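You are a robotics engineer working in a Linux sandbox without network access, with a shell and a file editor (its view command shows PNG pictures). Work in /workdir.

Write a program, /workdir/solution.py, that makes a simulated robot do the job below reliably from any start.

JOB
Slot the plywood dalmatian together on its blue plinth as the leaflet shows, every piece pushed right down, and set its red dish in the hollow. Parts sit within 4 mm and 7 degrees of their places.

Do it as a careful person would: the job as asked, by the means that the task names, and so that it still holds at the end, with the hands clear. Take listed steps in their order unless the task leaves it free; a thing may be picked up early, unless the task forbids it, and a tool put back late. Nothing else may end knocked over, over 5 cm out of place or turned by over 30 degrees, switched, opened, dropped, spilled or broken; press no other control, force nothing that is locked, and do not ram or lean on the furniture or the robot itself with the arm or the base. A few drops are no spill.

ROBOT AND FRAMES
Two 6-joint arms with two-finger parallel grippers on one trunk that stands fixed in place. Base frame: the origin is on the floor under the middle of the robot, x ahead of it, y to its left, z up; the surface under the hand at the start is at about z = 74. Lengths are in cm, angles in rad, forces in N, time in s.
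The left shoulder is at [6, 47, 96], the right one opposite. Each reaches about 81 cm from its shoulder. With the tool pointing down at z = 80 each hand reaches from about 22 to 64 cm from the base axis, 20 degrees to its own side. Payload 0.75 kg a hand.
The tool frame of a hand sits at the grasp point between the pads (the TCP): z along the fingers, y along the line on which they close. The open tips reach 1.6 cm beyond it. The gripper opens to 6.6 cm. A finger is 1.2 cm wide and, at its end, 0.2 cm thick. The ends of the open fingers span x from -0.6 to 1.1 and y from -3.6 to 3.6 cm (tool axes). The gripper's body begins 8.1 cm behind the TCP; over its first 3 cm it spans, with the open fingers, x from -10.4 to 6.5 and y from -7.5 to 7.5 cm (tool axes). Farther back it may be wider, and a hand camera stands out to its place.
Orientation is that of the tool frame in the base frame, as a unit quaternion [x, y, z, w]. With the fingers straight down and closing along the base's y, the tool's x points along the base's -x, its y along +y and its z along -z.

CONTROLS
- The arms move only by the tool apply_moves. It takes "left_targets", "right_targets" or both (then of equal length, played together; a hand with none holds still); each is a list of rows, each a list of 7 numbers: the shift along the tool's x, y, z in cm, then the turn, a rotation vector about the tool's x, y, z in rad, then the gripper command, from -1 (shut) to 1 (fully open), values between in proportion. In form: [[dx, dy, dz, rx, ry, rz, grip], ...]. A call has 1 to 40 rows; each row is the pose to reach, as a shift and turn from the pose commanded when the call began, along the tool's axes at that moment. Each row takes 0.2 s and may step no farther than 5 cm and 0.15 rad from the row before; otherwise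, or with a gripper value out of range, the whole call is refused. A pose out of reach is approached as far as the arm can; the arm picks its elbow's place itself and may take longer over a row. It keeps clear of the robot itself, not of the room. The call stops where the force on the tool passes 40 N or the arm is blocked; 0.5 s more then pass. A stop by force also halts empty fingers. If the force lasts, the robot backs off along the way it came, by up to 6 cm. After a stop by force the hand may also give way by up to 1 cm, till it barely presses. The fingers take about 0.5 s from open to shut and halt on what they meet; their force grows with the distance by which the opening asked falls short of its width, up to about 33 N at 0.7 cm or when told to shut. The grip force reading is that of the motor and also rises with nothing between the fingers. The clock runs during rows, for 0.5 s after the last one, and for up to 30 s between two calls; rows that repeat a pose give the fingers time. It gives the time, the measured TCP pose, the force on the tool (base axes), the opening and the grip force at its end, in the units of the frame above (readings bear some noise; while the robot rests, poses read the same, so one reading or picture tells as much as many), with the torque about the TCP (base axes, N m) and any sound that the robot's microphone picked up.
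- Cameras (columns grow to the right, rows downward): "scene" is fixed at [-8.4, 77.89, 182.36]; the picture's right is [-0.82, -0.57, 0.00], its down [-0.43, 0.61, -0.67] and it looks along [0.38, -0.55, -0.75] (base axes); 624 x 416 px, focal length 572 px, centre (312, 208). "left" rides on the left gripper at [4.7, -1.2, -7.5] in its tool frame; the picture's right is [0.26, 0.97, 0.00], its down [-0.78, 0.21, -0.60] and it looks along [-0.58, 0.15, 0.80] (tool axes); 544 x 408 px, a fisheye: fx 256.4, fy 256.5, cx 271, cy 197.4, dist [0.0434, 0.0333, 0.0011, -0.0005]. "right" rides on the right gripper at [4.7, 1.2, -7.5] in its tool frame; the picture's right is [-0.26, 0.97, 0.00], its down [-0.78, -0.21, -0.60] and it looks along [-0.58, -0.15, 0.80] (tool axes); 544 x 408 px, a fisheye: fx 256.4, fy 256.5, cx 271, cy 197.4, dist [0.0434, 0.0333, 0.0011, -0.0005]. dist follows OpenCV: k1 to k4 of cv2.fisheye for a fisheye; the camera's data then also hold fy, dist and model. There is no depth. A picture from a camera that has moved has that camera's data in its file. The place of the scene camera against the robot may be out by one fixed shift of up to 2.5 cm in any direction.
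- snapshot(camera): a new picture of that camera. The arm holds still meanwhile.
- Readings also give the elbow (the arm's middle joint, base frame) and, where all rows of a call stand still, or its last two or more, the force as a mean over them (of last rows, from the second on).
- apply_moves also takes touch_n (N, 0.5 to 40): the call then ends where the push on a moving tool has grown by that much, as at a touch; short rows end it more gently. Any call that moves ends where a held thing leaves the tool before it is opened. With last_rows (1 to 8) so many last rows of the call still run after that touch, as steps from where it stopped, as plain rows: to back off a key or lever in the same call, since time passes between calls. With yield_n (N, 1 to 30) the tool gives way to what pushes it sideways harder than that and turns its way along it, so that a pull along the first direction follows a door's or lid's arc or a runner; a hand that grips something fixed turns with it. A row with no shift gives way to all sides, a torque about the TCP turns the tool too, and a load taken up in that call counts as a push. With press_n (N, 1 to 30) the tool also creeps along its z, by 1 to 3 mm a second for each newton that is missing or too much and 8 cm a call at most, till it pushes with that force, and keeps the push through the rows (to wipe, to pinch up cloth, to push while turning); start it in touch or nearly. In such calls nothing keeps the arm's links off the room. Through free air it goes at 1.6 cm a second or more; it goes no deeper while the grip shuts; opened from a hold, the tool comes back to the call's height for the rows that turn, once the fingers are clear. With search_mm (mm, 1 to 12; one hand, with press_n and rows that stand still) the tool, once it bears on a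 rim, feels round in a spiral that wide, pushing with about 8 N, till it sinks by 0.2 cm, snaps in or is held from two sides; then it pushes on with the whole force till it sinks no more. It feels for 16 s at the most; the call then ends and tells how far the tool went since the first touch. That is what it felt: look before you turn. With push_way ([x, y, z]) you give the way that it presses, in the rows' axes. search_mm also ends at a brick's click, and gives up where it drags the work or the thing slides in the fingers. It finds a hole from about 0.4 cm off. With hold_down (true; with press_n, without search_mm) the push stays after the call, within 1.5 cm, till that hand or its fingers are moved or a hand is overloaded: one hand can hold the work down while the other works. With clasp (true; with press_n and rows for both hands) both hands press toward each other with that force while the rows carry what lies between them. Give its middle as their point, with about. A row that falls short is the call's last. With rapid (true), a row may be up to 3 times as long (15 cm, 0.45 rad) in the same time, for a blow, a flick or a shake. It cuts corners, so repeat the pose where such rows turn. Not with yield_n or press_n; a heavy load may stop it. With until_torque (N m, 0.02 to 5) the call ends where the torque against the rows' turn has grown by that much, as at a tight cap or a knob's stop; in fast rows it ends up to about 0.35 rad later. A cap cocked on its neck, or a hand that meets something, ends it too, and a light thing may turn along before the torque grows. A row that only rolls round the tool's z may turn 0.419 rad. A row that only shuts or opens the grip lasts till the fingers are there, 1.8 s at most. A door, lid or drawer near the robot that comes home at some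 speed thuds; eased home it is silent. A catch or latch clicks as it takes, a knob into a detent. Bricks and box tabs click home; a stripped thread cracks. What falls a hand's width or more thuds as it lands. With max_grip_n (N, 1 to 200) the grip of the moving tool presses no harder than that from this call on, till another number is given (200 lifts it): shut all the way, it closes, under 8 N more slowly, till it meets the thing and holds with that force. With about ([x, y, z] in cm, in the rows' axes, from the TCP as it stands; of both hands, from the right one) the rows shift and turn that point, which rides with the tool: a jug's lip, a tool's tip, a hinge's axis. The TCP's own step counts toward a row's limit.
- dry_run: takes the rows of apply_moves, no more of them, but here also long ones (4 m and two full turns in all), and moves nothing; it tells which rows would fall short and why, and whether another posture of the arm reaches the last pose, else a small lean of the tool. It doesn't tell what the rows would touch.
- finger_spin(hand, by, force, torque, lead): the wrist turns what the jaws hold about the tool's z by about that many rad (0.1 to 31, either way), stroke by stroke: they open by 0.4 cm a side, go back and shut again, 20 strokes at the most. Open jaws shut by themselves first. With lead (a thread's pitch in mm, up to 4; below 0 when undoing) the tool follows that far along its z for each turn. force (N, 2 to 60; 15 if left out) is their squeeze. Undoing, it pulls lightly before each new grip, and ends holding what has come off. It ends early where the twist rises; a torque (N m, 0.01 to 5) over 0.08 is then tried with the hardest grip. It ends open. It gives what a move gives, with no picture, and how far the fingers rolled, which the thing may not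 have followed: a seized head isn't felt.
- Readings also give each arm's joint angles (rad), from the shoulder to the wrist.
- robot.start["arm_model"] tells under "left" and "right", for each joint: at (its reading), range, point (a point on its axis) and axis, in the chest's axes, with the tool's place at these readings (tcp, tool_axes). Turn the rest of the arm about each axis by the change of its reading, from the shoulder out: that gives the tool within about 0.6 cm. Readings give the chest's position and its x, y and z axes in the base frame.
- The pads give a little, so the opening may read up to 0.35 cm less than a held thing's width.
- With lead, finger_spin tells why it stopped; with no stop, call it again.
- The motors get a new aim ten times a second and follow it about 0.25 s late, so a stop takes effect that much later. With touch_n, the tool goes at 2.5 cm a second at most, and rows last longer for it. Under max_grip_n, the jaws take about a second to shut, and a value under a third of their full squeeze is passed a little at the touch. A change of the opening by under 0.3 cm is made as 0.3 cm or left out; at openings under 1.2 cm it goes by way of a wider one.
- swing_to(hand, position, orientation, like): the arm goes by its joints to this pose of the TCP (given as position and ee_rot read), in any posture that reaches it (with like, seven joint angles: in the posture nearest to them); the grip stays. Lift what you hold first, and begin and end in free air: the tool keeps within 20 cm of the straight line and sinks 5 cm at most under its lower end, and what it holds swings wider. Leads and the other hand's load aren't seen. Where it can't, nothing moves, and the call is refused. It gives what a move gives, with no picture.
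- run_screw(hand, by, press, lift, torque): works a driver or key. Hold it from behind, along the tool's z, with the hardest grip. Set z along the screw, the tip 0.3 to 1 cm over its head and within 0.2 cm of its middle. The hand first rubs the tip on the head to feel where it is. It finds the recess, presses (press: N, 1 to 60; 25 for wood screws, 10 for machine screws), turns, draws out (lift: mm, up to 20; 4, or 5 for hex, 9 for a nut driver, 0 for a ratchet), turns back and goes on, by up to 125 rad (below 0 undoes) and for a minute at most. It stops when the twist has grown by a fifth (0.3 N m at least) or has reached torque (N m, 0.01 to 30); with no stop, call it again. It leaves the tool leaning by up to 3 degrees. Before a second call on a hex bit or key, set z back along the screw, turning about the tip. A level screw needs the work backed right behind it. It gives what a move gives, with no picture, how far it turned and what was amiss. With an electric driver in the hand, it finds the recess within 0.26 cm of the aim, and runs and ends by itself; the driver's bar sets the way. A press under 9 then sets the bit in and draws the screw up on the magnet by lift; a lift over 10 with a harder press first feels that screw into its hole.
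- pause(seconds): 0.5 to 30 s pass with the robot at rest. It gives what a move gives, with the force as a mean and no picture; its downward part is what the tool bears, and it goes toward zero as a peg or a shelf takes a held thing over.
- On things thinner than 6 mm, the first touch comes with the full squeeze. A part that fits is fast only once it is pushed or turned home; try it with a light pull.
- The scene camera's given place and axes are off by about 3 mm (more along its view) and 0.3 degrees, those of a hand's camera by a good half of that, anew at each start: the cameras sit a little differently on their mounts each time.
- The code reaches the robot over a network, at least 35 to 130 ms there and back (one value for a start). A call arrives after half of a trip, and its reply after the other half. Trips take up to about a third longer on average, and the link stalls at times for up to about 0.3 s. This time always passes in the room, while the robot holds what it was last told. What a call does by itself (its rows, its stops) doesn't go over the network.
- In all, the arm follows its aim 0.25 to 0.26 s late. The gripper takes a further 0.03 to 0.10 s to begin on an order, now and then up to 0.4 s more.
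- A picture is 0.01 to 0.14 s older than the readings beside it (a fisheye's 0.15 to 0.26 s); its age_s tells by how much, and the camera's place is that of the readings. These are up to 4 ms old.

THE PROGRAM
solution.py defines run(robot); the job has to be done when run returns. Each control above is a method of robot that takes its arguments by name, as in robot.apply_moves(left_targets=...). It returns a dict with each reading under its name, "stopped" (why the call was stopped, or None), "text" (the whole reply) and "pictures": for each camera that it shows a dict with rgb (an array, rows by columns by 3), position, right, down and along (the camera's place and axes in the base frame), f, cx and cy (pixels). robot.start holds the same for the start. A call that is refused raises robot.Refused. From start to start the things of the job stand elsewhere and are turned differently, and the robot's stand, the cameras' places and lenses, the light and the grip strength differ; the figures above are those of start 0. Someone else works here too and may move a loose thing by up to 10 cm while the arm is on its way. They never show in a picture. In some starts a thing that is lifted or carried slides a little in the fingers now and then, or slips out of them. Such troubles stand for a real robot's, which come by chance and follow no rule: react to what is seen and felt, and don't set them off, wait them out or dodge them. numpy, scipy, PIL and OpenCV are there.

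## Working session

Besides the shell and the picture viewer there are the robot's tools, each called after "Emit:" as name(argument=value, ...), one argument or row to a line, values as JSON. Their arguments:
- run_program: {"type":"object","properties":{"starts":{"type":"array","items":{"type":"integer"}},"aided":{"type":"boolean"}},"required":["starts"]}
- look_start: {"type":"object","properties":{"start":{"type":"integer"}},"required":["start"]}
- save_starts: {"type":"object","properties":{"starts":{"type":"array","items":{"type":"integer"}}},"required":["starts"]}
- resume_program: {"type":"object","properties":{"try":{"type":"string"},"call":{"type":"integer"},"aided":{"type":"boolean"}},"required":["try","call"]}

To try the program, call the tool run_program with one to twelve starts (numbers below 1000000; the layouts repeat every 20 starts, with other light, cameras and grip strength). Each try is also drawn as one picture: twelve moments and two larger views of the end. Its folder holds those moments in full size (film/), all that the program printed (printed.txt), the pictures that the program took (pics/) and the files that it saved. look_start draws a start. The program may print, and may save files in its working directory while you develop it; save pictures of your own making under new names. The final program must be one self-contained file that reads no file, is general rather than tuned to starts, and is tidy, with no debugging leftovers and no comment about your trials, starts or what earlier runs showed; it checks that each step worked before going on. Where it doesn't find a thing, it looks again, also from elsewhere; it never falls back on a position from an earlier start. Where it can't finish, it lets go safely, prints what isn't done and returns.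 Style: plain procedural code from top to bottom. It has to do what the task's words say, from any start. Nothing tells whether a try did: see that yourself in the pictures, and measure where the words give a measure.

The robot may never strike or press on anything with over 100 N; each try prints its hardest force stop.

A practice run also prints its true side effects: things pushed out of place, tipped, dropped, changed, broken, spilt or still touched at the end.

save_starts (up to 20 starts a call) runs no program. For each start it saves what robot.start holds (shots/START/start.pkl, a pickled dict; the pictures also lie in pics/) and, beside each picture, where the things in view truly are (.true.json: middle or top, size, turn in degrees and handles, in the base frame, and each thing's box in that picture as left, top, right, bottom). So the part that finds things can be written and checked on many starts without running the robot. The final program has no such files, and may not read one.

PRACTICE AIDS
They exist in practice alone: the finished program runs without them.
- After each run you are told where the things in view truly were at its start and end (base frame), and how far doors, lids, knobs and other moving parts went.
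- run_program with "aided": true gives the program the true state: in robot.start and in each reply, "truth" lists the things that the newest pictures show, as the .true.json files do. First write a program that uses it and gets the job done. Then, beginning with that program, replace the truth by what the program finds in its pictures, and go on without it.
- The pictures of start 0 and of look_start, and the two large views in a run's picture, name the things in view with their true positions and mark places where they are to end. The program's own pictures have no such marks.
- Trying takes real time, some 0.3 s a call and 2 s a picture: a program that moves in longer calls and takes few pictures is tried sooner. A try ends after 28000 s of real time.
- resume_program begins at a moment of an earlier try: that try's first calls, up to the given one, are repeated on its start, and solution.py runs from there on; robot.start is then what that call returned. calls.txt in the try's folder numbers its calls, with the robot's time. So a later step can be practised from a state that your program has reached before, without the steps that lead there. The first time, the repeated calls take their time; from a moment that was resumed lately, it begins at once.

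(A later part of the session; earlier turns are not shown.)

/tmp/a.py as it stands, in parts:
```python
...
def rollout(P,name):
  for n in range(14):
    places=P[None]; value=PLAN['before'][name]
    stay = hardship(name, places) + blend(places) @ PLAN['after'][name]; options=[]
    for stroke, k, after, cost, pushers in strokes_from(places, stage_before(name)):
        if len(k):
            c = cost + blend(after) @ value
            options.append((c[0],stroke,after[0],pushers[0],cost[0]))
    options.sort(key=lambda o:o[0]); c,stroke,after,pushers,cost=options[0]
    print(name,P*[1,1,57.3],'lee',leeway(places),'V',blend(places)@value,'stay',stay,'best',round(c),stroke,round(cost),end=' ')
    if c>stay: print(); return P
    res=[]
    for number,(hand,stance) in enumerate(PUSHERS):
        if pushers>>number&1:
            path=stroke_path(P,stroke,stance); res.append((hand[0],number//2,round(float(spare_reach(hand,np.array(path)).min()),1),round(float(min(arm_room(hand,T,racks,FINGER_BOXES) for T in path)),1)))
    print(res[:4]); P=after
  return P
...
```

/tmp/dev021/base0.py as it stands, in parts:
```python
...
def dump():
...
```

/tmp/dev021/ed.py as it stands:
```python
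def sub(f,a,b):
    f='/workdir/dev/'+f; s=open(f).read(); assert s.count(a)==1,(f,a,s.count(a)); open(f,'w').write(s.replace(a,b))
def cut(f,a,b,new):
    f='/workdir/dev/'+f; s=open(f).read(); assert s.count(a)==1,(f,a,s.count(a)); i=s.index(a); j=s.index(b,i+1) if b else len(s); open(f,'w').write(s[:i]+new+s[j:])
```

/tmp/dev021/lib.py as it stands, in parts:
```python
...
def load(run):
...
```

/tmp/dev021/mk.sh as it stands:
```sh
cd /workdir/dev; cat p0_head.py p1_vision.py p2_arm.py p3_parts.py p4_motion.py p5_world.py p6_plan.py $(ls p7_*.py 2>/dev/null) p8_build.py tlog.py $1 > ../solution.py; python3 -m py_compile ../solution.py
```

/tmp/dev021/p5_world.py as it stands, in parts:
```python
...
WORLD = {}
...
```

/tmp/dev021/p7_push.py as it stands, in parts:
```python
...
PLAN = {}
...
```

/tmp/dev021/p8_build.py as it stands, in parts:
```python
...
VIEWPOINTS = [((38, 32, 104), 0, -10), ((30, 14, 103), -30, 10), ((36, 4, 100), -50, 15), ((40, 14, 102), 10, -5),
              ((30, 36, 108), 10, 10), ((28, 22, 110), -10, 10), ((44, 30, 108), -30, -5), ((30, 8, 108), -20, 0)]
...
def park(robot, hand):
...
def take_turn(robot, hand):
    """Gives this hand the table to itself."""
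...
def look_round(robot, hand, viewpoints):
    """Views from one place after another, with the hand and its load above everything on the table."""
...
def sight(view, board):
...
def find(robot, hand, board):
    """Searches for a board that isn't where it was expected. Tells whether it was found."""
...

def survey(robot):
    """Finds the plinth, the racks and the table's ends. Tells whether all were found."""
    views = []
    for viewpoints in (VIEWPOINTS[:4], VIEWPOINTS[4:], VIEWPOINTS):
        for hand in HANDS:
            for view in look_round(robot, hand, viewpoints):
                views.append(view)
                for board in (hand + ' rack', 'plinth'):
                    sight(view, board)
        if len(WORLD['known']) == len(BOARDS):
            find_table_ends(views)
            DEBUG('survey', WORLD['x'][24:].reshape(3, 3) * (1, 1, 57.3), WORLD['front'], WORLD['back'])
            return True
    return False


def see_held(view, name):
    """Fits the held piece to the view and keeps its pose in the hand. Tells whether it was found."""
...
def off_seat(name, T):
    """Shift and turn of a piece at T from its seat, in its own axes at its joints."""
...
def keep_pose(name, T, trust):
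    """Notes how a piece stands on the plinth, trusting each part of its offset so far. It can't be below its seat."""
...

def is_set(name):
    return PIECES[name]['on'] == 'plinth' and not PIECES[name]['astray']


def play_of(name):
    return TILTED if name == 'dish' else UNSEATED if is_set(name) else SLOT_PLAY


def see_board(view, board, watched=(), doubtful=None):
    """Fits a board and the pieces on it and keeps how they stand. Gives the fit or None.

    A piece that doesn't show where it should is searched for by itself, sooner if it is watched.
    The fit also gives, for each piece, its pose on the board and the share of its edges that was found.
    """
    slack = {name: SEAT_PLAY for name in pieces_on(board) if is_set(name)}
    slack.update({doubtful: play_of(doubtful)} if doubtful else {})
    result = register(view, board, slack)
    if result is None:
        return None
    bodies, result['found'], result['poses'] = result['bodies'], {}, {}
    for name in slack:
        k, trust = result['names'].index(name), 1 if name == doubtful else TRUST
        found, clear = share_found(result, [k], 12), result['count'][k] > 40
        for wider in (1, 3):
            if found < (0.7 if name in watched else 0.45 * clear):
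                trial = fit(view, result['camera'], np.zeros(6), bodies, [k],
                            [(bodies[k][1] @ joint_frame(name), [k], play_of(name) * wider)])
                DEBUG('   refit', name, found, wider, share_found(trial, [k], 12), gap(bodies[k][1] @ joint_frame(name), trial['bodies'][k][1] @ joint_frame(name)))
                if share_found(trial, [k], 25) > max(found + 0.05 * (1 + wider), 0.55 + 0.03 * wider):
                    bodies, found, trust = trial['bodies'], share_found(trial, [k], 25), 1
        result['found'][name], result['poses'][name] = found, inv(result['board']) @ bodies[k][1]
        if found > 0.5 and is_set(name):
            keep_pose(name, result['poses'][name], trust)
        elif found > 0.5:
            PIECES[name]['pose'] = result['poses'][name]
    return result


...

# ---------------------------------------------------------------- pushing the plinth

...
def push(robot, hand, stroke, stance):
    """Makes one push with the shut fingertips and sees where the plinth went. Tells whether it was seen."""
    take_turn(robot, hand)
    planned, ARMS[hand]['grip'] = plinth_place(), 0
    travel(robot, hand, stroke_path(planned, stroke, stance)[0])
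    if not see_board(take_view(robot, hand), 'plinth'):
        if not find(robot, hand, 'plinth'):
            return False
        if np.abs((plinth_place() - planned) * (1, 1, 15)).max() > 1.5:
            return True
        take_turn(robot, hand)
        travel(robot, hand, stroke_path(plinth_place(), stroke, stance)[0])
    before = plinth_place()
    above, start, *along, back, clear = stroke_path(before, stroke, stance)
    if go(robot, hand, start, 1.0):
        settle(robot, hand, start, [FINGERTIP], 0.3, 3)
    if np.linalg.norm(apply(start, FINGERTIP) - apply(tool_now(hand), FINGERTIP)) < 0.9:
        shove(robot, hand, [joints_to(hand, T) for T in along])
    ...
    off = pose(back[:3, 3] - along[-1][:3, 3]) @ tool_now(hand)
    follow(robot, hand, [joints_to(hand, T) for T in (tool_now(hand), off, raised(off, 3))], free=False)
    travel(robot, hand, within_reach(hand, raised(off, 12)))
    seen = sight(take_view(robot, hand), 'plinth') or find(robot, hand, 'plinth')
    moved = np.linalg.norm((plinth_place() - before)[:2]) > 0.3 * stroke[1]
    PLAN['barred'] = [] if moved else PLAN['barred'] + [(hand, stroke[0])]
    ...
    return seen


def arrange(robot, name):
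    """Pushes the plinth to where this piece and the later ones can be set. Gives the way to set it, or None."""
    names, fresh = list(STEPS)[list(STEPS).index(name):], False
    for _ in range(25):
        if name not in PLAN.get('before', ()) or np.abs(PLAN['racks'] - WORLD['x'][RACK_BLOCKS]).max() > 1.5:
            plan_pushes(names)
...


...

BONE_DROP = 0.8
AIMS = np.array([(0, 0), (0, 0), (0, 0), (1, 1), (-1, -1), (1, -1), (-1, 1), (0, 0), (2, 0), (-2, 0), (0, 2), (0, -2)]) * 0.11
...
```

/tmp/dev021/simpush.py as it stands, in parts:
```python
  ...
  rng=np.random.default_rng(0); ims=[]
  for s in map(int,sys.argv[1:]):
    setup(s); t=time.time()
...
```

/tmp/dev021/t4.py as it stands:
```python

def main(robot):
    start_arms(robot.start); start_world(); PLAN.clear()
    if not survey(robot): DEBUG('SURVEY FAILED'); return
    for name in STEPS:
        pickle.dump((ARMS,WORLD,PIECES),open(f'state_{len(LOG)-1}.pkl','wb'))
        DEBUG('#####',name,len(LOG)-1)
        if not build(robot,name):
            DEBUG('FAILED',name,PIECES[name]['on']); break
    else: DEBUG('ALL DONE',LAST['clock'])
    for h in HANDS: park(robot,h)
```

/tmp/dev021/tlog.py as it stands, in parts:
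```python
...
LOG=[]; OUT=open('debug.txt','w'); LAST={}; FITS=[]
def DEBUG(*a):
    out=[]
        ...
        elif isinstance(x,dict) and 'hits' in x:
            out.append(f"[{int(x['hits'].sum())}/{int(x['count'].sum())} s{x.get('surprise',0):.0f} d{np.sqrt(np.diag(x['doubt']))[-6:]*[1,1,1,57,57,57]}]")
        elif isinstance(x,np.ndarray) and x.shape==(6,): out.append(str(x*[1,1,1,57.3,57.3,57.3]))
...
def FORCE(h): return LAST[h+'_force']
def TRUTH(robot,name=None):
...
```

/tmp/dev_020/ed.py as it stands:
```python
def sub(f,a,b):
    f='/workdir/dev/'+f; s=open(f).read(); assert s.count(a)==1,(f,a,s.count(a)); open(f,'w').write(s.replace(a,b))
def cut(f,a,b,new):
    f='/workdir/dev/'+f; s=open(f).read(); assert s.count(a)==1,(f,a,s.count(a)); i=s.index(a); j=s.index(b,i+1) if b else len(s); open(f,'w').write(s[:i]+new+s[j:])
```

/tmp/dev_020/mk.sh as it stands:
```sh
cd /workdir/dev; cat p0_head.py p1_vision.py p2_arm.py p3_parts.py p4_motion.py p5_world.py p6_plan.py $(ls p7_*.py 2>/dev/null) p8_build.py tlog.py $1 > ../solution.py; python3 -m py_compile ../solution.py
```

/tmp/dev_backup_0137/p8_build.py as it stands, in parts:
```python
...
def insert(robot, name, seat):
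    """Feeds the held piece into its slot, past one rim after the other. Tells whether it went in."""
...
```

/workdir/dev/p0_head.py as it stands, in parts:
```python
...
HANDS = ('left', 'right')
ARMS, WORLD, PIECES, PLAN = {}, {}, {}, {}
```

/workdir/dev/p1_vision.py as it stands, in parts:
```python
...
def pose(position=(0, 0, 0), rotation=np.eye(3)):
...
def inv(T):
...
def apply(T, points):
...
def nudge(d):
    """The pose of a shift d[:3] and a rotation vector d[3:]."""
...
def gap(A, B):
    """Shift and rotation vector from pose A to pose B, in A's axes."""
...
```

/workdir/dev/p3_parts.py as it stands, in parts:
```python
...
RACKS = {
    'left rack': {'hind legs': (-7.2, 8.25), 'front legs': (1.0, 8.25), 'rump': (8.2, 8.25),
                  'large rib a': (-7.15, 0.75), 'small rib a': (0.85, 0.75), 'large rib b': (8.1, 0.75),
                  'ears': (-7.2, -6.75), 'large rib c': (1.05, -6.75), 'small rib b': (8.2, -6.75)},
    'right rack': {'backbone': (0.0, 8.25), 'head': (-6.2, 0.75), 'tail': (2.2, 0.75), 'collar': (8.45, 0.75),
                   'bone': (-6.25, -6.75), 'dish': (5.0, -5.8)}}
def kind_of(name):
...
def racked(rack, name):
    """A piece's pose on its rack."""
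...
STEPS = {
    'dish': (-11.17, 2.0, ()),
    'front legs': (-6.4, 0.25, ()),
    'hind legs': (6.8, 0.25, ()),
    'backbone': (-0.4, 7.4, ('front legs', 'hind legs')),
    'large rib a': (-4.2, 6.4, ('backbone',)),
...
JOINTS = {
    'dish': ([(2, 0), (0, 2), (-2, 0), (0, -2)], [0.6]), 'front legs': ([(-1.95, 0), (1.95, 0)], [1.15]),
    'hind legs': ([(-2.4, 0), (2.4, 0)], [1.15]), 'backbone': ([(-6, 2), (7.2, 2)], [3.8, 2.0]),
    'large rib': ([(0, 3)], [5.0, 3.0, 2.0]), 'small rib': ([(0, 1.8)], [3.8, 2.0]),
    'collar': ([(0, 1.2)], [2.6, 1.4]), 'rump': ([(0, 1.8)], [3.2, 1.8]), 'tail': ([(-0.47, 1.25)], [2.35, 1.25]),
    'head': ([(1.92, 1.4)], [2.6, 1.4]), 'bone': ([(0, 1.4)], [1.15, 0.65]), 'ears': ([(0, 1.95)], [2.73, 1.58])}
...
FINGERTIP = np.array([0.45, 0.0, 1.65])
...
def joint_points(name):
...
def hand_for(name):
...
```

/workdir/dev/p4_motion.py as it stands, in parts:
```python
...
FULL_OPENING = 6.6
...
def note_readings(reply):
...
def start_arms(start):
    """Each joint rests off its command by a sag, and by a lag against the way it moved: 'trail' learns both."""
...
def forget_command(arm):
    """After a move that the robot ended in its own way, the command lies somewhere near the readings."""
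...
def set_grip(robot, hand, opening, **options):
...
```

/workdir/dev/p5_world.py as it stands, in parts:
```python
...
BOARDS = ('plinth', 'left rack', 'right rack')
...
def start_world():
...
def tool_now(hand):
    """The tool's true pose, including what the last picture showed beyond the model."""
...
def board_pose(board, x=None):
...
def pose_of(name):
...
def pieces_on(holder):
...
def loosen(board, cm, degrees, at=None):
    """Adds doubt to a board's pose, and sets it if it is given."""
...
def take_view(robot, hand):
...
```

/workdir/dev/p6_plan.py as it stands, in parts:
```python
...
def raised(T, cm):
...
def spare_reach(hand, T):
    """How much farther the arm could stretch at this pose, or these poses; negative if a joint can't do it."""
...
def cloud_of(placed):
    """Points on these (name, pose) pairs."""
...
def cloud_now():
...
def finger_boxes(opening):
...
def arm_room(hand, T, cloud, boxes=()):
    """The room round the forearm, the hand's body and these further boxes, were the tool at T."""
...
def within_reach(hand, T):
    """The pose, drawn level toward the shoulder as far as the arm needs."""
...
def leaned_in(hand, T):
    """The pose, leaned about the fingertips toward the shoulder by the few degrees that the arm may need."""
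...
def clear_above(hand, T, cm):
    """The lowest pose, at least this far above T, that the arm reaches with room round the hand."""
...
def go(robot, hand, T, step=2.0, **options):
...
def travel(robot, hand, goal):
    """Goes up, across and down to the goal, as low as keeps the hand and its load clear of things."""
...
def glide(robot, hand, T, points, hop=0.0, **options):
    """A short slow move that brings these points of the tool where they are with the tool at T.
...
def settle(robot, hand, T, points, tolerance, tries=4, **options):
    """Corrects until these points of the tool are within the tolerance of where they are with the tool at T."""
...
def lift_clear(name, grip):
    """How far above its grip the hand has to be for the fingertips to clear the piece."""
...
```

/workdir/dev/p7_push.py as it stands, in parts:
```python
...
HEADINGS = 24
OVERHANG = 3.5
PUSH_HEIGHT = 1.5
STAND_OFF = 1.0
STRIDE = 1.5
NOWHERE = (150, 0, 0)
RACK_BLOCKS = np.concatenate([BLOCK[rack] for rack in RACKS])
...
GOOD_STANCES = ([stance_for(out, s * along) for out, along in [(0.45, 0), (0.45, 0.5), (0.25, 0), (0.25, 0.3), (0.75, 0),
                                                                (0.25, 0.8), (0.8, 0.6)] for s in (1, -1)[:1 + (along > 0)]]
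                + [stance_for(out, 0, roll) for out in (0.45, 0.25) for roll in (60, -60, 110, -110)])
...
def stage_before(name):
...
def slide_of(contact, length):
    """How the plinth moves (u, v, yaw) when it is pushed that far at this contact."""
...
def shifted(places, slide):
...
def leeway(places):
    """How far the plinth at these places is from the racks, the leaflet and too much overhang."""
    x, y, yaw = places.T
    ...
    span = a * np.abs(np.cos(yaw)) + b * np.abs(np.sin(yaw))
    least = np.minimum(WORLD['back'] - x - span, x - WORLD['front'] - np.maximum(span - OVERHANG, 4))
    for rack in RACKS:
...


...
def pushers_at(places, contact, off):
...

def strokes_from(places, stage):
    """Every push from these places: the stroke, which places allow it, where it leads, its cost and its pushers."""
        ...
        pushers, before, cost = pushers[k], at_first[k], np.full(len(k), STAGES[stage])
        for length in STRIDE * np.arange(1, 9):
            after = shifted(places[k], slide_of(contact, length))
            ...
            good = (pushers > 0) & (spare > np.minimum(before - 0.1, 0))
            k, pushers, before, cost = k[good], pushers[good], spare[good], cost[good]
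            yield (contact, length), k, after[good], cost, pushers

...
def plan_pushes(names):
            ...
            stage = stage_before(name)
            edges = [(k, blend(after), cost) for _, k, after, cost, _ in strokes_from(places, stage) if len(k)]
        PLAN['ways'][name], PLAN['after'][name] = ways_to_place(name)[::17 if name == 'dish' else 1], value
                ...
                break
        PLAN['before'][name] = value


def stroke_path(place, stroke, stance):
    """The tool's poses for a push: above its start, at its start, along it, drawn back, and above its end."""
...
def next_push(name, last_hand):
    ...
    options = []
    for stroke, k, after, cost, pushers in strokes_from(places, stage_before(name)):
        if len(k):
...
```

```bash
cd /workdir; cat >> /tmp/a.py <<'E'
print('----')
for P in ([41,-1,5],[41,0,5],[41,-1,0],[41,0,0]):
    P=rollout(np.array(P,float)*[1,1,np.pi/180],'tail'); print()
E
sed -i 's/^for n in (.backbone.*$//; s/range(14)/range(5)/' /tmp/a.py; python3 /tmp/a.py 2>&1 | cut -c1-220
```

```text
----
tail [41. -1.  5.] lee [0.49] V [94.72] stay [94.72] best 134 ((-7, -6.5, -90), np.float64(3.0)) 17 

tail [41.  0.  5.] lee [0.49] V [123.94] stay [2244.15] best 124 ((7, 6.5, 90), np.float64(1.5)) 16 [('l', 6, 7.2, 1.1), ('l', 14, 5.6, 1.1)]
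tail [41.07 -1.5   0.7 ] lee [0.51] V [107.86] stay [89.64] best 143 ((-7, -6.5, -90), np.float64(1.5)) 16 

tail [41. -1.  0.] lee [0.83] V [93.89] stay [93.88] best 142 ((-7, -6.5, -90), np.float64(1.5)) 16 

tail [41.  0.  0.] lee [1.] V [117.04] stay [2241.12] best 117 ((0, 6.5, 90), np.float64(1.5)) 17 [('l', 6, 12.1, 1.1), ('l', 10, 4.4, 1.0)]
tail [41.  -1.5  0. ] lee [0.33] V [100.47] stay [88.34] best 142 ((-7, -6.5, -90), np.float64(1.5)) 16 
```

```bash
cd /workdir; cat > /tmp/b.py <<'E'
import glob,pickle,numpy as np
for d in sorted(glob.glob('/workdir/runs/02[01]_*')):
    f=max(glob.glob(d+'/state_*.pkl'),key=lambda f:int(f.split('_')[-1][:-4])); A,W,P=pickle.load(open(f,'rb')); x,y,a=W['x'][24:27]
    print(d[14:],round(x,1),round(y,1),round(a*57.3),'near end',round(x-15*abs(np.cos(a))-6.5*abs(np.sin(a)),1),'front',W['front'])
E
python3 /tmp/b.py
```

```text
020_start0 44.4 3.3 219 near end 28.7 front 24.0
020_start1 33.0 -0.2 369 near end 17.1 front 19.0
020_start12 39.9 2.2 265 near end 32.1 front 34.5
020_start17 35.4 -0.5 75 near end 25.4 front 29.0
020_start19 39.7 4.4 351 near end 23.9 front 28.5
020_start2 46.1 -10.8 359 near end 30.9 front 29.0
020_start3 32.4 -5.0 30 near end 16.2 front 18.5
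020_start4 37.7 -3.5 369 near end 21.9 front 24.0
020_start6 30.7 1.4 98 near end 22.1 front 24.0
021_start0 30.1 1.8 91 near end 23.3 front 24.0
021_start10 37.9 -0.0 370 near end 22.0 front 24.0
021_start12 40.1 2.3 259 near end 30.9 front 34.0
021_start13 32.9 -2.4 365 near end 17.4 front 18.5
021_start14 38.7 -3.3 381 near end 22.3 front 24.0
021_start16 38.4 0.3 69 near end 27.0 front 29.0
021_start18 32.8 -0.2 362 near end 17.6 front 18.5
021_start4 36.9 -2.6 366 near end 21.3 front 24.0
021_start6 29.5 2.4 90 near end 22.9 front 24.0
021_start7 37.7 -3.2 389 near end 21.4 front 24.0
021_start8 27.8 2.1 73 near end 17.1 front 19.0
021_start9 32.6 -1.4 356 near end 17.2 front 19.0
```

View /workdir/runs/021_start18/film.png

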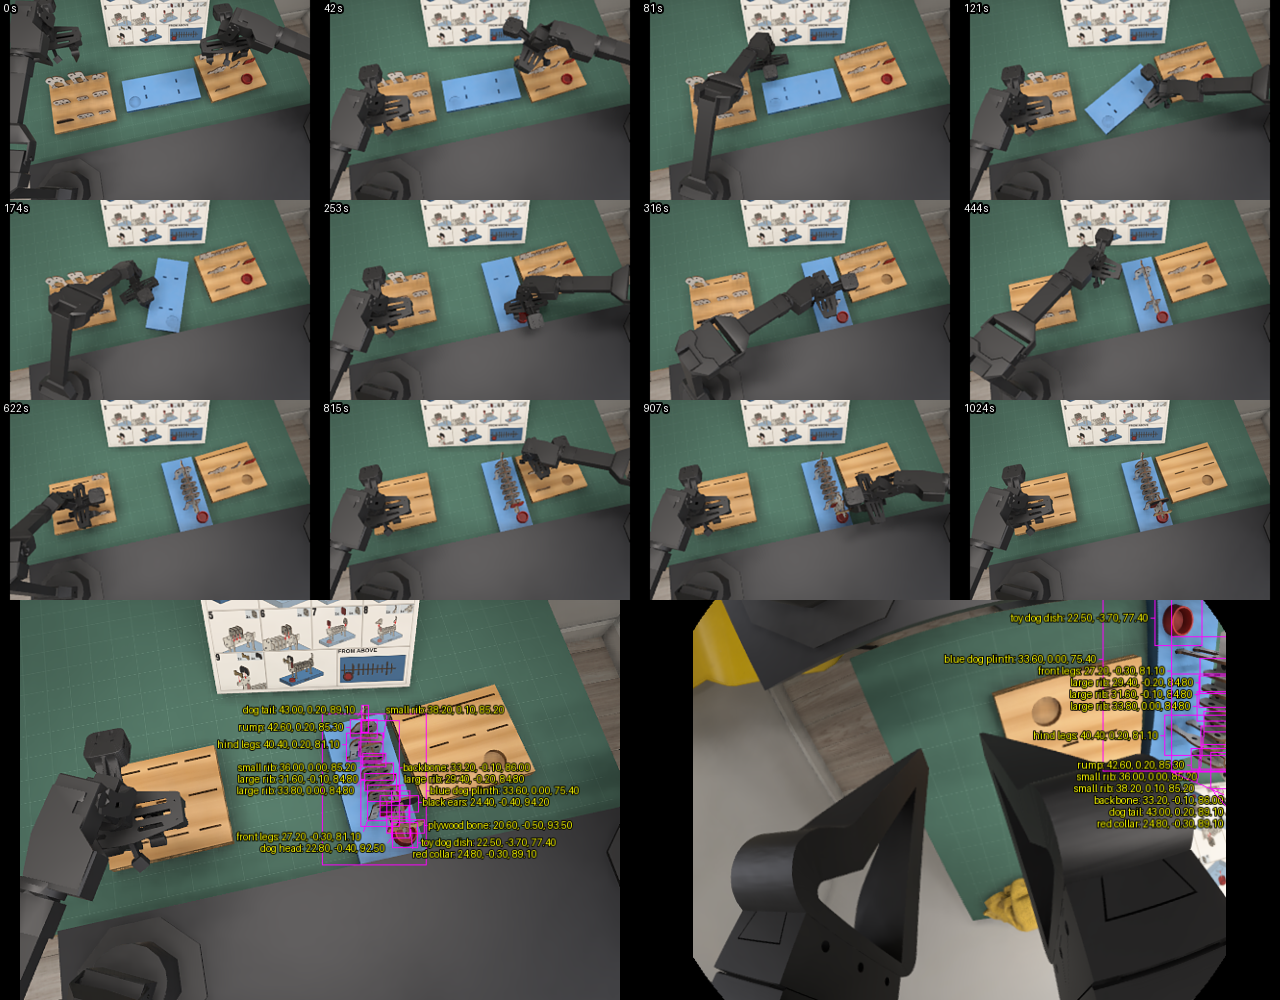

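```bash
cd /workdir; cat > /tmp/e.py <<'E'
import sys; sys.path.insert(0,'/workdir/dev')
from ed import *
sub('p7_push.py',"OVERHANG = 3.5\n","OVERHANG = 4.5\n")
sub('p7_push.py',"STRIDE = 1.5\n","")
sub('p7_push.py','''racks, the leaflet and too much overhang."""''','''racks, the leaflet, the robot and too much overhang."""''')
sub('p7_push.py',"least = np.minimum(WORLD['back'] - x - span, x - WORLD['front'] - np.maximum(span - OVERHANG, 4))","least = np.min([WORLD['back'] - x - span, x - WORLD['front'] - np.maximum(span - OVERHANG, 4), x - span - 15.5], 0)")
sub('p7_push.py',"def strokes_from(places, stage):","def strokes_from(places, stage, stride, least_leeway):")
cut('p7_push.py',"        for length in STRIDE * np.arange(1, 9):","            k, pushers, before, cost = k[good]","""        for length in np.arange(stride, 12.1, stride):
            after = shifted(places[k], slide_of(contact, length))
            pushers, spare = pushers & pushers_at(after, contact, 0), leeway(after)
            awkward = pushers % 4 ** len(GOOD_STANCES) == 0
            cost = cost + stride * (0.4 + 0.7 * awkward + 1.7 * np.maximum(0.8 + 0.1 * length - spare, 0) ** 2)
            good = (pushers > 0) & (spare > np.minimum(before - 0.1, least_leeway))
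""")
sub('p7_push.py',"strokes_from(places, stage) if len(k)]","strokes_from(places, stage, 1.5, 0) if len(k)]")
sub('p7_push.py',"strokes_from(places, stage_before(name)):","strokes_from(places, stage_before(name), 0.75, -0.5):")
sub('p7_push.py',"        PLAN['before'][name] = value\n","""        PLAN['before'][name] = value
    for axis in (1, 2):
        PLAN['bits'] |= np.roll(PLAN['bits'], 1, axis) | np.roll(PLAN['bits'], -1, axis)
""")
E
python3 /tmp/e.py; sed -i 's/for s in map(int,sys.argv\[1:\]):/for s in map(int,sys.argv[1:]):/' dev/simpush.py; (python3 dev/simpush.py 19 19 11 11 12 2 17 0 3 15 > /tmp/s1.txt 2>&1 &  python3 dev/simpush.py 12 19 11 16 17 6 10 13 9 8 > /tmp/s2.txt 2>&1; wait); cat /tmp/s1.txt /tmp/s2.txt | cut -c1-260
```

```text
19 13+3s [236.] lee 2.2 0.1 4 r3 l3 l0.75 l11.25 [39.91 -1.34  8.37] [('tail', 1.5), ('backbone', 1.7), ('head', 5.0)]
19 13+3s [236.] lee 2.2 0.0 6 r3 l8.25 l2.25 l2.25 r0.75 l1.5 [39.99 -0.63  9.42] [('tail', 0.9), ('backbone', 1.3), ('head', 5.0)]
11 12+3s [177.] lee 2.2 0.7 6 l9.75 r6.75 l3.75 l6 l1.5 l0.75 [  35.09    3.44 -179.67] [('dish', 2.9), ('head', 3.9), ('collar', 5.2)]
11 12+3s [177.] lee 2.2 0.3 5 l9.75 r7.5 l9.75 l0.75 l3 [  34.5     3.28 -178.6 ] [('dish', 3.2), ('head', 4.3), ('bone', 4.6)]
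12 12+4s [360.] lee 3.2 0.5 10 r5.25 l5.25 l2.25 l3.75 l5.25 l4.5 [front legs]r6 [collar]l7.5 [rump]r4.5 [tail]l9.75 [ 38.79  -9.1  -89.89] [('backbone', 1.3), ('rump', 3.0), ('hind legs', 3.5)]
2 12+3s [156.] lee 3.0 1.5 5 l8.25 r5.25 l9.75 r8.25 [tail]l9.75 [41.77 -8.64  0.72] [('backbone', 3.0), ('rump', 5.4), ('ears', 5.4)]
17 14+4s [213.] lee 2.4 0.7 8 r10.5 l11.25 l7.5 l11.25 l3 l4.5 l0.75 [head]r7.5 [  35.12    8.4  -280.51] [('tail', 3.0), ('backbone', 3.5), ('head', 4.6)]
0 13+3s [114.] lee 3.0 -0.1 3 l9.75 l3.75 r0.75 [  35.69   -5.24 -171.64] [('bone', 5.0), ('large rib a', 5.4), ('head', 5.5)]
3 9+3s [75.] lee 1.2 0.5 3 r4.5 l9.75 l2.25 [33.01 -2.06 29.4 ] [('tail', 5.7), ('ears', 9.1), ('backbone', 11.2)]
15 11+3s [148.] lee 2.8 0.6 5 l9.75 l4.5 l10.5 l3.75 l0.75 [32.23  3.2   9.06] [('tail', 1.7), ('backbone', 4.2), ('head', 5.8)]
12 13+4s [360.] lee 3.2 0.2 12 r5.25 r0.75 l9 l1.5 r2.25 l6 r2.25 [front legs]r6 [collar]l11.25 [rump]l0.75 r9.75 [tail]l8.25 [ 38.36  -7.62 -86.66] [('backbone', 1.3), ('rump', 3.3), ('hind legs', 3.5)]
19 13+3s [236.] lee 2.2 -0.3 6 r3 l8.25 l2.25 l0.75 l3 l0.75 [39.58 -1.13  9.08] [('tail', 1.5), ('backbone', 1.7), ('head', 5.0)]
11 12+3s [177.] lee 2.2 0.8 5 l9.75 r3.75 l7.5 l2.25 l2.25 [  35.39    3.43 -178.39] [('dish', 2.5), ('head', 3.9), ('bone', 4.9)]
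16 12+3s [174.] lee 3.6 0.8 6 r6 r3 l7.5 l3 l0.75 r9 [36.8  -0.5  67.77] [('tail', 2.5), ('backbone', 4.8), ('ears', 5.3)]
17 13+3s [213.] lee 2.4 0.6 8 r10.5 l11.25 l7.5 l9.75 l6 l7.5 l1.5 [head]r7.5 [  36.48    7.2  -291.48] [('tail', 3.5), ('backbone', 3.9), ('head', 4.6)]
6 12+3s [113.] lee 4.4 0.6 3 l6 l3.75 l0.75 [  35.85   -4.02 -174.2 ] [('bone', 5.1), ('front legs', 5.3), ('collar', 5.7)]
10 14+3s [134.] lee 3.4 0.5 3 r4.5 l8.25 l10.5 [35.34  0.66  7.07] [('tail', 2.3), ('backbone', 4.6), ('head', 5.1)]
13 13+3s [88.] lee 2.8 1.4 4 l9.75 r9 l7.5 l9 [32.68 -1.73  8.09] [('tail', 5.6), ('backbone', 6.4), ('rump', 7.7)]
9 14+3s [87.] lee 1.6 1.0 3 r4.5 l9 l5.25 [33.41 -1.04 -0.07] [('tail', 4.7), ('backbone', 5.6), ('rump', 5.9)]
8 13+3s [86.] lee 3.2 1.0 3 l8.25 l4.5 l6 [27.39  2.29 71.88] [('tail', 4.4), ('backbone', 5.0), ('ears', 5.2)]
```

```bash
cd /workdir; cat > /tmp/e.py <<'E'
import sys; sys.path.insert(0,'/workdir/dev')
from ed import *
cut('p8_build.py',"def survey(","    views = []",'''def regain(robot, hand, board, rise):
    """Lifts the hand clear and looks for the board from there, then from elsewhere. Tells whether it was found."""
    travel(robot, hand, within_reach(hand, raised(tool_now(hand), rise)))
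    return sight(take_view(robot, hand), board) or find(robot, hand, board)


def survey(robot):
    """Finds the plinth, the racks and the table's ends. Tells whether all were found."""
''')
cut('p8_build.py',"def is_set(name):","def play_of(",'''def is_set(name):
    return PIECES[name]['on'] == 'plinth'


def off_goal(name, board, goal):
    """How far each of the piece's joints is from the goal, in the board's axes."""
    return apply(inv(board_pose(board)) @ pose_of(name), joint_points(name)) - apply(goal, joint_points(name))


def misfit(name):
    """How far a piece stands above or beside its seat, as a share of what the job allows."""
    off = off_goal(name, 'plinth', PIECES[name]['seat'])
    off[:, 2] = np.maximum(off[:, 2], 0)
    turned = off_seat(name, PIECES[name]['pose'])[3:5 if name == 'dish' else 6]
    return max(np.linalg.norm(off, axis=1).max() / 0.4, np.linalg.norm(turned) / np.radians(7))


''')
cut('p8_build.py',"        if found > 0.5 and is_set(name):","# ---------------------------------------------------------------- pushing the plinth",'''        piece = PIECES[name]
        if found > 0.5 and is_set(name):
            keep_pose(name, result['poses'][name], trust)
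            piece['amiss'] = misfit(name) > piece['allowed'] + 0.15
            if piece['amiss'] and piece['done']: DEBUG('  AMISS', name, view, found, off_seat(name, piece['pose']))
        elif found > 0.5:
            piece['pose'] = result['poses'][name]
        elif clear and found < 0.35:
            piece['amiss'] = True
            DEBUG('  AMISS', name, view, found, result['count'][k])
    return result


def inspect(robot, name):
    """Looks at a piece from above its grip and, if it shows badly, from either side. Tells whether it is there."""
    hand, board, grip = hand_for(name), PIECES[name]['on'], PIECES[name]['grip']
    for rise, aside, least in ((0, 0, 0.62), (2, 4, 0.55), (2, -4, 0.55), (0, 0, 0.4)):
        take_turn(robot, hand)
        ARMS[hand]['grip'] = FULL_OPENING if name == 'dish' else 2.4
        T = clear_above(hand, pose_of(name) @ grip @ pose((0, aside, 0)), lift_clear(name, grip) + rise)
        if np.linalg.norm(gap(T, tool_now(hand))[:3]) > 2:
            travel(robot, hand, T)
        view = take_view(robot, hand)
        result = see_board(view, board, [name], name)
        DEBUG('placed' if board == 'plinth' else 'rack', view, result, result and result['found'][name], result and board == 'plinth' and off_seat(name, result['poses'][name]))
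        if result and result['found'][name] > least:
            return True
        if result is None:
            find(robot, hand, board)
    return False


''')
sub('p8_build.py',"""    travel(robot, hand, within_reach(hand, raised(off, 12)))
    seen = sight(take_view(robot, hand), 'plinth') or find(robot, hand, 'plinth')
""","""    seen = regain(robot, hand, 'plinth', 9)
""")
sub('p8_build.py',"    for _ in range(25):\n","    for _ in range(40):\n")
cut('p8_build.py',"BONE_DROP = 0.8",None,'''CATCH_FORCE = 5.5
BONE_DROP = 0.8

# Offsets from the seen place of a slot, to be tried in turn when a piece catches on a rim.
AIMS = 0.11 * np.array([(0, 0), (0, 0), (0, 0), (1, 1), (-1, -1), (1, -1), (-1, 1), (0, 0), (2, 0), (-2, 0), (0, 2), (0, -2)])


def holding(name):
    arm = ARMS[hand_for(name)]
    return arm['grip'] == 0 and arm['opening'] > (3 if name == 'dish' else 0.15)


def clearing(name):
    """An opening that lets go of the piece without touching its neighbours."""
    return 5.8 if name == 'dish' else 1.3 if 'rib' in name else 2.0


def grasp(robot, name):
    """Comes down on the piece and shuts the fingers. Tells whether they hold it."""
    hand, piece, tip = hand_for(name), PIECES[name], pose(FINGERTIP)
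    at, grip = pose_of(name), piece['grip'] @ pose((0, -ARMS[hand]['midplane'], 0))
    T = leaned_in(hand, at @ grip)
    above = within_reach(hand, raised(T, lift_clear(name, grip)))
    if np.linalg.norm(gap(above, tool_now(hand))[:3]) > 2.5:
        travel(robot, hand, above)
    settle(robot, hand, above, [FINGERTIP], 0.45, 2)
    if go(robot, hand, T, 1.0):
        settle(robot, hand, T, [FINGERTIP], 0.15)
    DEBUG('at grip', gap(at @ grip, tool_now(hand)))
    if np.abs(gap(T @ tip, tool_now(hand) @ tip)[:3]).max() < 0.6:
        set_grip(robot, hand, 0, max_grip_n=20 if name == 'dish' else 200)
        loosen(piece['on'], 0.2, 0.6)
        if holding(name):
            # The pads draw the piece to their middle and turn it parallel to them.
            off = gap(at @ grip @ tip, tool_now(hand) @ tip) * (1, 0, 1, 0, 1, 0)
            piece.update(on=hand, pose=inv(grip @ tip @ nudge(off) @ inv(tip)), done=False)
            return True
    DEBUG('NO GRASP', ARMS[hand]['opening'])
    set_grip(robot, hand, clearing(name))
    go(robot, hand, above, 1.0, free=False)
    return False


def pick(robot, name):
    """Lifts the piece out of its slot and sees how it sits in the fingers. Gives how far it slid in them."""
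    hand, piece = hand_for(name), PIECES[name]
    if not grasp(robot, name):
        return 0
    tips = apply(inv(piece['pose']), FINGERTIP)
    go(robot, hand, raised(tool_now(hand), 2.5), 0.6, free=False)
    DEBUG('opening', ARMS[hand]['opening'])
    if holding(name) and see_held(take_view(robot, hand), name) and name != 'dish':
        ARMS[hand]['midplane'] = apply(piece['pose'], apply(piece['grip'], FINGERTIP))[1]
    return np.linalg.norm(apply(inv(piece['pose']), FINGERTIP) - tips)


def tool_for(name, board, goal, height=0.0):
    """The tool's pose that has the held piece this high above the goal, a pose on the board."""
    return raised(board_pose(board) @ goal @ inv(PIECES[name]['pose']), height)


def held_points(name):
    return apply(PIECES[name]['pose'], joint_points(name))


def rims_of(name, board):
    return JOINTS[kind_of(name)][1] if board == 'plinth' else [1.2]


def past_rims(name, board):
    """The height under which a piece has surely passed all rims."""
    return 0.35 if (name, board) in (('dish', 'plinth'), ('bone', 'plinth')) else 0.7


def can_set(name, board, seat):
    """Whether the hand still holds the piece, and so that it has the reach and the room to set it there."""
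    hand, others = hand_for(name), cloud_now()
    tools = [tool_for(name, board, seat, height) for height in (0, rims_of(name, board)[0] + 0.35)]
    turned = np.linalg.norm(gap(PIECES[name]['grip'], inv(PIECES[name]['pose']))[3:])
    return (holding(name) and turned < np.radians(25) and arm_room(hand, tools[0], others) > -0.5
            and spare_reach(hand, np.array(tools)).min() > -0.3)


def aim(robot, name, board, seat):
    """Looks at the held piece and at what it slots into. Gives its seat as that now stands, or None."""
    hand, receivers = hand_for(name), STEPS[name][2] if board == 'plinth' else ()
    if not holding(name):
        return None
    view = take_view(robot, hand)
    see_held(view, name)
    result = see_board(view, board, receivers)
    if result is None:
        DEBUG('  dog None', view)
        return None
    if not can_set(name, board, seat):
        DEBUG('  CANNOT SET', view)
        return None
    if any(PIECES[other]['amiss'] and (result['found'][other] < 0.5 or misfit(other) > 1.6) for other in receivers):
        DEBUG('  RECEIVER AMISS', view)
        return None
    shifts = [apply(result['poses'][other] @ inv(PIECES[other]['seat']), point) - point
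              for other, point in zip(receivers, apply(seat, joint_points(name)))]
    DEBUG('  dog', view, result, np.array(shifts).ravel()[:, None].T, off_goal(name, board, seat).ravel()[:, None].T, [round(float(result['found'][o]),2) for o in receivers])
    return pose(np.mean(shifts, 0) * (1, 1, 0)) @ seat if shifts else seat


def lower(robot, name, board, goal, top, bottom):
    """Lowers the held piece step by step. Gives the height at which it caught on something, or None."""
    hand, reached = hand_for(name), top
    for height in np.linspace(top, bottom, int(np.ceil((top - bottom) / 0.85)) + 1)[1:]:
        for attempt in range(3):
            before = reached
            target = min(height, reached - 0.9) if attempt else height
            glide(robot, hand, tool_for(name, board, goal, target), held_points(name), free=False)
            if attempt or name == 'backbone':
                see_held(take_view(robot, hand), name)
            reached = off_goal(name, board, goal)[:, 2].max()
            DEBUG('down', target, off_goal(name, board, goal).ravel()[:, None].T, FORCE(hand))
            if reached < height + 0.25 or ARMS[hand]['force'][2] > CATCH_FORCE or (attempt and reached > before - 0.2):
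                break
        if reached > height + 0.25 or not holding(name):
            return reached
    return None


def feel_round(robot, hand):
    """Presses the held thing lightly on the rim that it stands on, and feels round until it sinks."""
    arm = ARMS[hand]
    reply = robot.apply_moves(**{hand + '_targets': [[0, 0, 0, 0, 0, 0, -1]] * 2}, press_n=6, search_mm=4,
                              push_way=(-arm['read'][2, :3]).tolist())
    note_readings(reply)
    forget_command(arm)


def press_home(robot, name, board, goal):
    glide(robot, hand_for(name), tool_for(name, board, goal, -0.5), held_points(name), free=False)
    DEBUG('press', off_goal(name, board, goal).ravel()[:, None].T, FORCE(hand_for(name)))


def ease_off(robot, name, board, goal):
    """Takes the load off the piece, so that neither it nor the hand springs aside when the fingers open."""
    hand, points = hand_for(name), held_points(name)
    eased = tool_for(name, board, goal, off_goal(name, board, goal)[:, 2].max() + 0.12)
    glide(robot, hand, eased, points, free=False)
    settle(robot, hand, eased, points, 0.1, 4, free=False)
    DEBUG('relaxed', off_goal(name, board, goal).ravel()[:, None].T, FORCE(hand))


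def feed(robot, name, board, seat):
    """Feeds the held piece past one rim after the other and presses it home. Tells whether it may be let go."""
    hand, rims, low = hand_for(name), rims_of(name, board), past_rims(name, board)
    travel(robot, hand, within_reach(hand, tool_for(name, board, seat, rims[0] + 2.2)))
    goal = aim(robot, name, board, seat)
    height, misses = rims[0] + 0.35, 0
    if goal is None or np.abs(off_goal(name, board, goal)[:, :2]).max() > 3:
        return False
    glide(robot, hand, tool_for(name, board, goal, height), held_points(name))
    while misses < len(AIMS):
        goal = aim(robot, name, board, seat)
        if goal is None:
            return False
        if name == 'bone' and board == 'plinth' and height < rims[0]:
            # The bone slides the last bit by itself: a push on it would tip the head.
            settle(robot, hand, tool_for(name, board, goal, BONE_DROP), held_points(name), 0.06, 6, free=False)
            DEBUG('drop', off_goal(name, board, goal).ravel()[:, None].T, len(LOG))
            return True
        goal = pose(np.r_[AIMS[misses], 0]) @ goal
        settle(robot, hand, tool_for(name, board, goal, height), held_points(name), 0.09, 5, hop=0.7)
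        DEBUG('settled', height, off_goal(name, board, goal).ravel()[:, None].T, len(LOG))
        below = max([rim + 0.3 for rim in rims if rim + 0.7 < height] + [0])
        caught = lower(robot, name, board, goal, height, below)
        if caught is None and below > 0:
            height = below
            continue
        if name == 'dish' and caught is not None and caught > low and holding(name):
            feel_round(robot, hand)
            DEBUG('FELT', caught, off_goal(name, board, goal).mean(0))
            caught = off_goal(name, board, goal)[:, 2].mean()
        if caught is None or caught < low:
            press_home(robot, name, board, goal)
            goal = aim(robot, name, board, seat)
            if goal is None:
                return False
            off = off_goal(name, board, goal)
            if off[:, 2].max() < low and np.abs(off[:, :2]).max() < 0.5:
                ease_off(robot, name, board, goal)
                return True
            DEBUG('NOT HOME', off)
            caught = off[:, 2].max() if np.abs(off[:, :2]).max() < 0.5 else rims[0]
        DEBUG('MISS', caught)
        misses, height = misses + 1, max(caught, rims[-1]) + 0.35
        glide(robot, hand, tool_for(name, board, goal, height), held_points(name), hop=0.7, free=False)
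    return False


def let_go(robot, name, board, seat):
    """Opens the fingers and draws them up off the piece."""
    hand, grip = hand_for(name), inv(PIECES[name]['pose'])
    set_grip(robot, hand, clearing(name))
    PIECES[name].update(on=board, pose=seat, amiss=False)
    go(robot, hand, raised(tool_now(hand), lift_clear(name, grip) + 1), 0.7, free=False)


def set_on(robot, name, board, seat):
    """Slots the held piece into the plinth or its rack and lets go. Tells whether it went in."""
    hand = hand_for(name)
    for _ in range(3):
        if not can_set(name, board, seat):
            break
        take_turn(robot, hand)
        if feed(robot, name, board, seat):
            let_go(robot, name, board, seat)
            return True
        if not (holding(name) and regain(robot, hand, board, 7)):
            break
    return False


def put_back(robot, name):
    """Returns the held piece to its rack. If it won't go into its slot, it is set down on it."""
    hand = hand_for(name)
    rack, place = hand + ' rack', racked(hand + ' rack', name)
    DEBUG('PUT BACK', name)
    if set_on(robot, name, rack, place):
        return
    if holding(name):
        T = leaned_in(hand, board_pose(rack) @ place @ PIECES[name]['grip'])
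        travel(robot, hand, within_reach(hand, raised(T, 5)))
        go(robot, hand, T, 0.5, free=False, touch_n=7)
        let_go(robot, name, rack, place)
    DEBUG('LOST', name, len(LOG), tool_now(hand)[:3, 3])
    PIECES[name]['on'] = None


# ---------------------------------------------------------------- the job

def fetch(robot, name):
    """Readies the plinth for a piece and lifts the piece from its rack. Tells whether the arm can get it there."""
    piece, way = PIECES[name], arrange(robot, name)
    DEBUG('=====', name, way and (way['tilt'], round(float(way['reach']), 1), way['grip'][:3, 3]), LAST['clock'], len(LOG))
    if way is None:
        return False
    piece.update(grip=way['grip'], seat=way['seat'])
    if not inspect(robot, name):
        piece['on'] = None
    elif spare_reach(hand_for(name), pose_of(name) @ way['grip']) > -2 and pick(robot, name) > 0.7:
        put_back(robot, name)
    return True


def straighten(robot, name):
    """Pushes a piece on the plinth squarely down, or lifts it if it stands on a rim. Tells whether that can be done."""
    hand, piece = hand_for(name), PIECES[name]
    T, others = pose_of(name) @ piece['grip'], [other for other in pieces_on('plinth') if other != name]
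    later = cloud_of([(other, pose_of(other)) for other in others if list(STEPS).index(other) > list(STEPS).index(name)])
    lift = name in ('dish', 'bone') or off_goal(name, 'plinth', piece['seat'])[:, 2].max() > past_rims(name, 'plinth')
    DEBUG('STRAIGHTEN', name, off_seat(name, piece['pose']), lift)
    if (spare_reach(hand, T) < 0 or arm_room(hand, T, later, finger_boxes(clearing(name))) < -0.3
            or (lift and any(name in STEPS[other][2] for other in others))):
        return False
    set_grip(robot, hand, clearing(name))
    if lift:
        pick(robot, name)
    elif grasp(robot, name):
        press_home(robot, name, 'plinth', piece['seat'])
        ease_off(robot, name, 'plinth', piece['seat'])
        let_go(robot, name, 'plinth', piece['seat'])
    return True


def recover(robot, name):
    """Looks for a lost piece in its seat and in its rack. Tells whether it was found."""
    piece, rack = PIECES[name], hand_for(name) + ' rack'
    for board, place in (('plinth', piece['seat']), (rack, racked(rack, name))):
        piece.update(on=board, pose=place)
        if inspect(robot, name):
            piece['done'] &= board == 'plinth'
            return True
    piece['on'] = None
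    return False


def advance(robot, name):
    """Does the next thing that a piece needs. Tells whether there was anything left to try."""
    piece = PIECES[name]
    if piece['on'] is None:
        return recover(robot, name)
    if piece['on'] in RACKS:
        return fetch(robot, name)
    if piece['on'] in HANDS:
        if not set_on(robot, name, 'plinth', piece['seat']):
            put_back(robot, name)
    elif not inspect(robot, name):
        piece['on'] = None
    elif misfit(name) < piece['allowed']:
        piece.update(pose=piece['seat'], done=True, amiss=False)
    else:
        piece.update(allowed=min(piece['allowed'] + 0.1, 0.85), amiss=True)
        return straighten(robot, name)
    return True


def undone():
    return [name for name, piece in ((name, PIECES[name]) for name in STEPS) if piece['amiss'] or not piece['done']]


def assemble(robot):
    """Works through the leaflet, going back to any piece that has been disturbed since it was set."""
    passed_over = set()
    while set(undone()) - passed_over:
        name = (pieces_on('left') + pieces_on('right') + [name for name in undone() if name not in passed_over])[0]
        piece = PIECES[name]
        STEP(name)  # DEBUG
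        piece['tries'] += 1
        if (piece['tries'] > 20 and piece['on'] not in HANDS) or not advance(robot, name):
            DEBUG('FAILED', name, piece['on'], piece['done'])
            if not piece['done']:
                return
            piece.update(on='plinth', pose=piece['seat'], amiss=True)
            passed_over.add(name)


def review(robot):
    """Looks the dog over from both sides."""
    DEBUG('##### review', len(LOG) - 1)
    for hand in HANDS:
        for view in look_round(robot, hand, VIEWPOINTS[1:3]):
            result = see_board(view, 'plinth')
            DEBUG('review', view, result, result and {n: (round(float(result['found'][n]), 2), round(float(misfit(n)), 1)) for n in result['found']})


def build(robot):
    start_arms(robot.start)
    start_world()
    try:
        if survey(robot):
            assemble(robot)
            if all(piece['done'] for piece in PIECES.values()):
                review(robot)
                assemble(robot)
        else:
            print('Not found:', ', '.join(board for board in BOARDS if board not in WORLD['known']))
    except robot.Refused as refusal:
        print('The robot refused a move:', refusal)
    for name in pieces_on('left') + pieces_on('right'):
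        put_back(robot, name)
    for hand in HANDS:
        park(robot, hand)
    print('Not done: ' + ', '.join(undone()) if undone() else 'The dog is built and its dish is set.')
    DEBUG('DONE', undone(), LAST['clock'])
''')
open('/workdir/dev/t4.py','w').write('''
CURRENT=[None]
def STEP(name):
    if CURRENT[0]!=name:
        CURRENT[0]=name
        pickle.dump((ARMS,WORLD,PIECES),open(f'state_{len(LOG)-1}.pkl','wb'))
        DEBUG('#####',name,len(LOG)-1)
main=build
''')
open('/workdir/dev/t8.py','w').write('''
def STEP(name): pass
def main(robot):
    global AIMS
    start_arms(robot.start); start_world(); survey(robot); name='dish'; rng=np.random.default_rng(0)
    fetch(robot,name)
    for k in range(6):
        a=rng.uniform(0,6.3); AIMS=np.r_[[np.array([np.cos(a),np.sin(a)])*rng.uniform(0.1,0.22)],AIMS[1:]]
        DEBUG('##### trial',k,AIMS[0])
        if k==4:
            put_back(robot,name); DEBUG(TRUTH(robot,'dish')); fetch(robot,name); continue
        ok=set_on(robot,name,'plinth',PIECES[name]['seat']); DEBUG('SET',ok,TRUTH(robot,'dish plinth'))
        if not ok: break
        inspect(robot,name); DEBUG('misfit',misfit(name))
        if k<5: pick(robot,name)
''')
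E
python3 /tmp/e.py; sed -i "s/ s{x.get('surprise',0):.0f} d{np.sqrt(np.diag(x\['doubt'\]))\[-6:\]\*\[1,1,1,57,57,57\]}\]/]/" dev/tlog.py; grep -n "hits" dev/tlog.py | cut -c1-150; sh dev/mk.sh t8.py; python3 -c "import pyflakes" 2>&1; time python3 -c "import solution"
```

```text
10:        elif isinstance(x,dict) and 'hits' in x:
11:            out.append(f"[{int(x['hits'].sum())}/{int(x['count'].sum())}]")
20:    FITS.append(dict(i=len(LOG)-1,hand=view.get('hand'),pivot=view['pivot'],mount=ARMS[view['hand']]['mount'],opening=ARMS[view['hand']]['opening']
Traceback (most recent call last):
  File "<string>", line 1, in <module>
    import pyflakes
ModuleNotFoundError: No module named 'pyflakes'
real	0m5.410s
user	0m4.820s
sys	0m0.754s
```

```bash
cd /workdir; cat > /tmp/e.py <<'E'
import sys; sys.path.insert(0,'/workdir/dev')
from ed import *
cut('p8_build.py',"            goal = aim(robot, name, board, seat)\n            if goal is None:\n                return False\n            off =","        DEBUG('MISS'","""            goal = aim(robot, name, board, seat)
            if goal is None or np.abs(off_goal(name, board, goal)[:, :2]).max() > 0.55:
                DEBUG('BESIDE')
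                return False
            caught = off_goal(name, board, goal)[:, 2].max()
            if caught < low:
                ease_off(robot, name, board, goal)
                return True
            DEBUG('NOT HOME', caught)
""")
sub('p8_build.py',"""            if not piece['done']:
                return
            piece.update(on='plinth', pose=piece['seat'], amiss=True)""","""            if not (piece['done'] or is_set(name)):
                return
            piece.update(on='plinth', pose=piece['seat'], done=True, amiss=True)""")
sub('p8_build.py',"return [name for name, piece in ((name, PIECES[name]) for name in STEPS) if piece['amiss'] or not piece['done']]","return [name for name in STEPS if PIECES[name]['amiss'] or not PIECES[name]['done']]")
E
python3 /tmp/e.py; sh dev/mk.sh t8.py; cat > dev/names.py <<'E'
# crude check for undefined and unused global names
import ast,sys,builtins
src=open(sys.argv[1] if len(sys.argv)>1 else '/workdir/solution.py').read(); tree=ast.parse(src)
import symtable
top=symtable.symtable(src,'s','exec'); defined={s.get_name() for s in top.get_symbols() if s.is_assigned() or s.is_imported() or s.is_namespace()}
used=set()
def walk(t):
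    for s in t.get_symbols():
        if s.is_referenced() and (s.is_global() or t is top):
            used.add(s.get_name())
            if s.get_name() not in defined and not hasattr(builtins,s.get_name()): print('undefined',s.get_name(),'in',t.get_name())
        if t is not top and t.get_type()=='function' and s.is_local() and not s.is_referenced() and s.get_name() not in('_','.0') and not any(s.get_name() in [x.get_name() for x in c.get_symbols()] for c in t.get_children()): print('unused local',s.get_name(),'in',t.get_name())
    for c in t.get_children(): walk(c)
walk(top); print('unused',sorted(defined-used))
E
python3 dev/names.py
```

```text
unused local colour in spots
unused local grip in send
unused local base in send
unused local holder in pieces_on
unused local worst in register
unused local x in likely_places
unused local y in likely_places
unused local opening in finger_boxes
unused local cloud in shadowed
unused local hand in straight
unused local y in leeway
unused local rx in leeway
unused local ry in leeway
unused local clear in pusher_map
unused local low in blend
unused local plinths in hardship
unused local place in stroke_path
unused local last_hand in next_push
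unused local stay in next_push
unused local pushers in next_push
unused local above in push
unused local clear in push
unused local seat in can_set
unused local names in fit
unused local name in TRUTH
unused local name in STEP
unused ['build', 'clear_of_dog', 'outer_points', 'run', 'stance_for', 'time']
```

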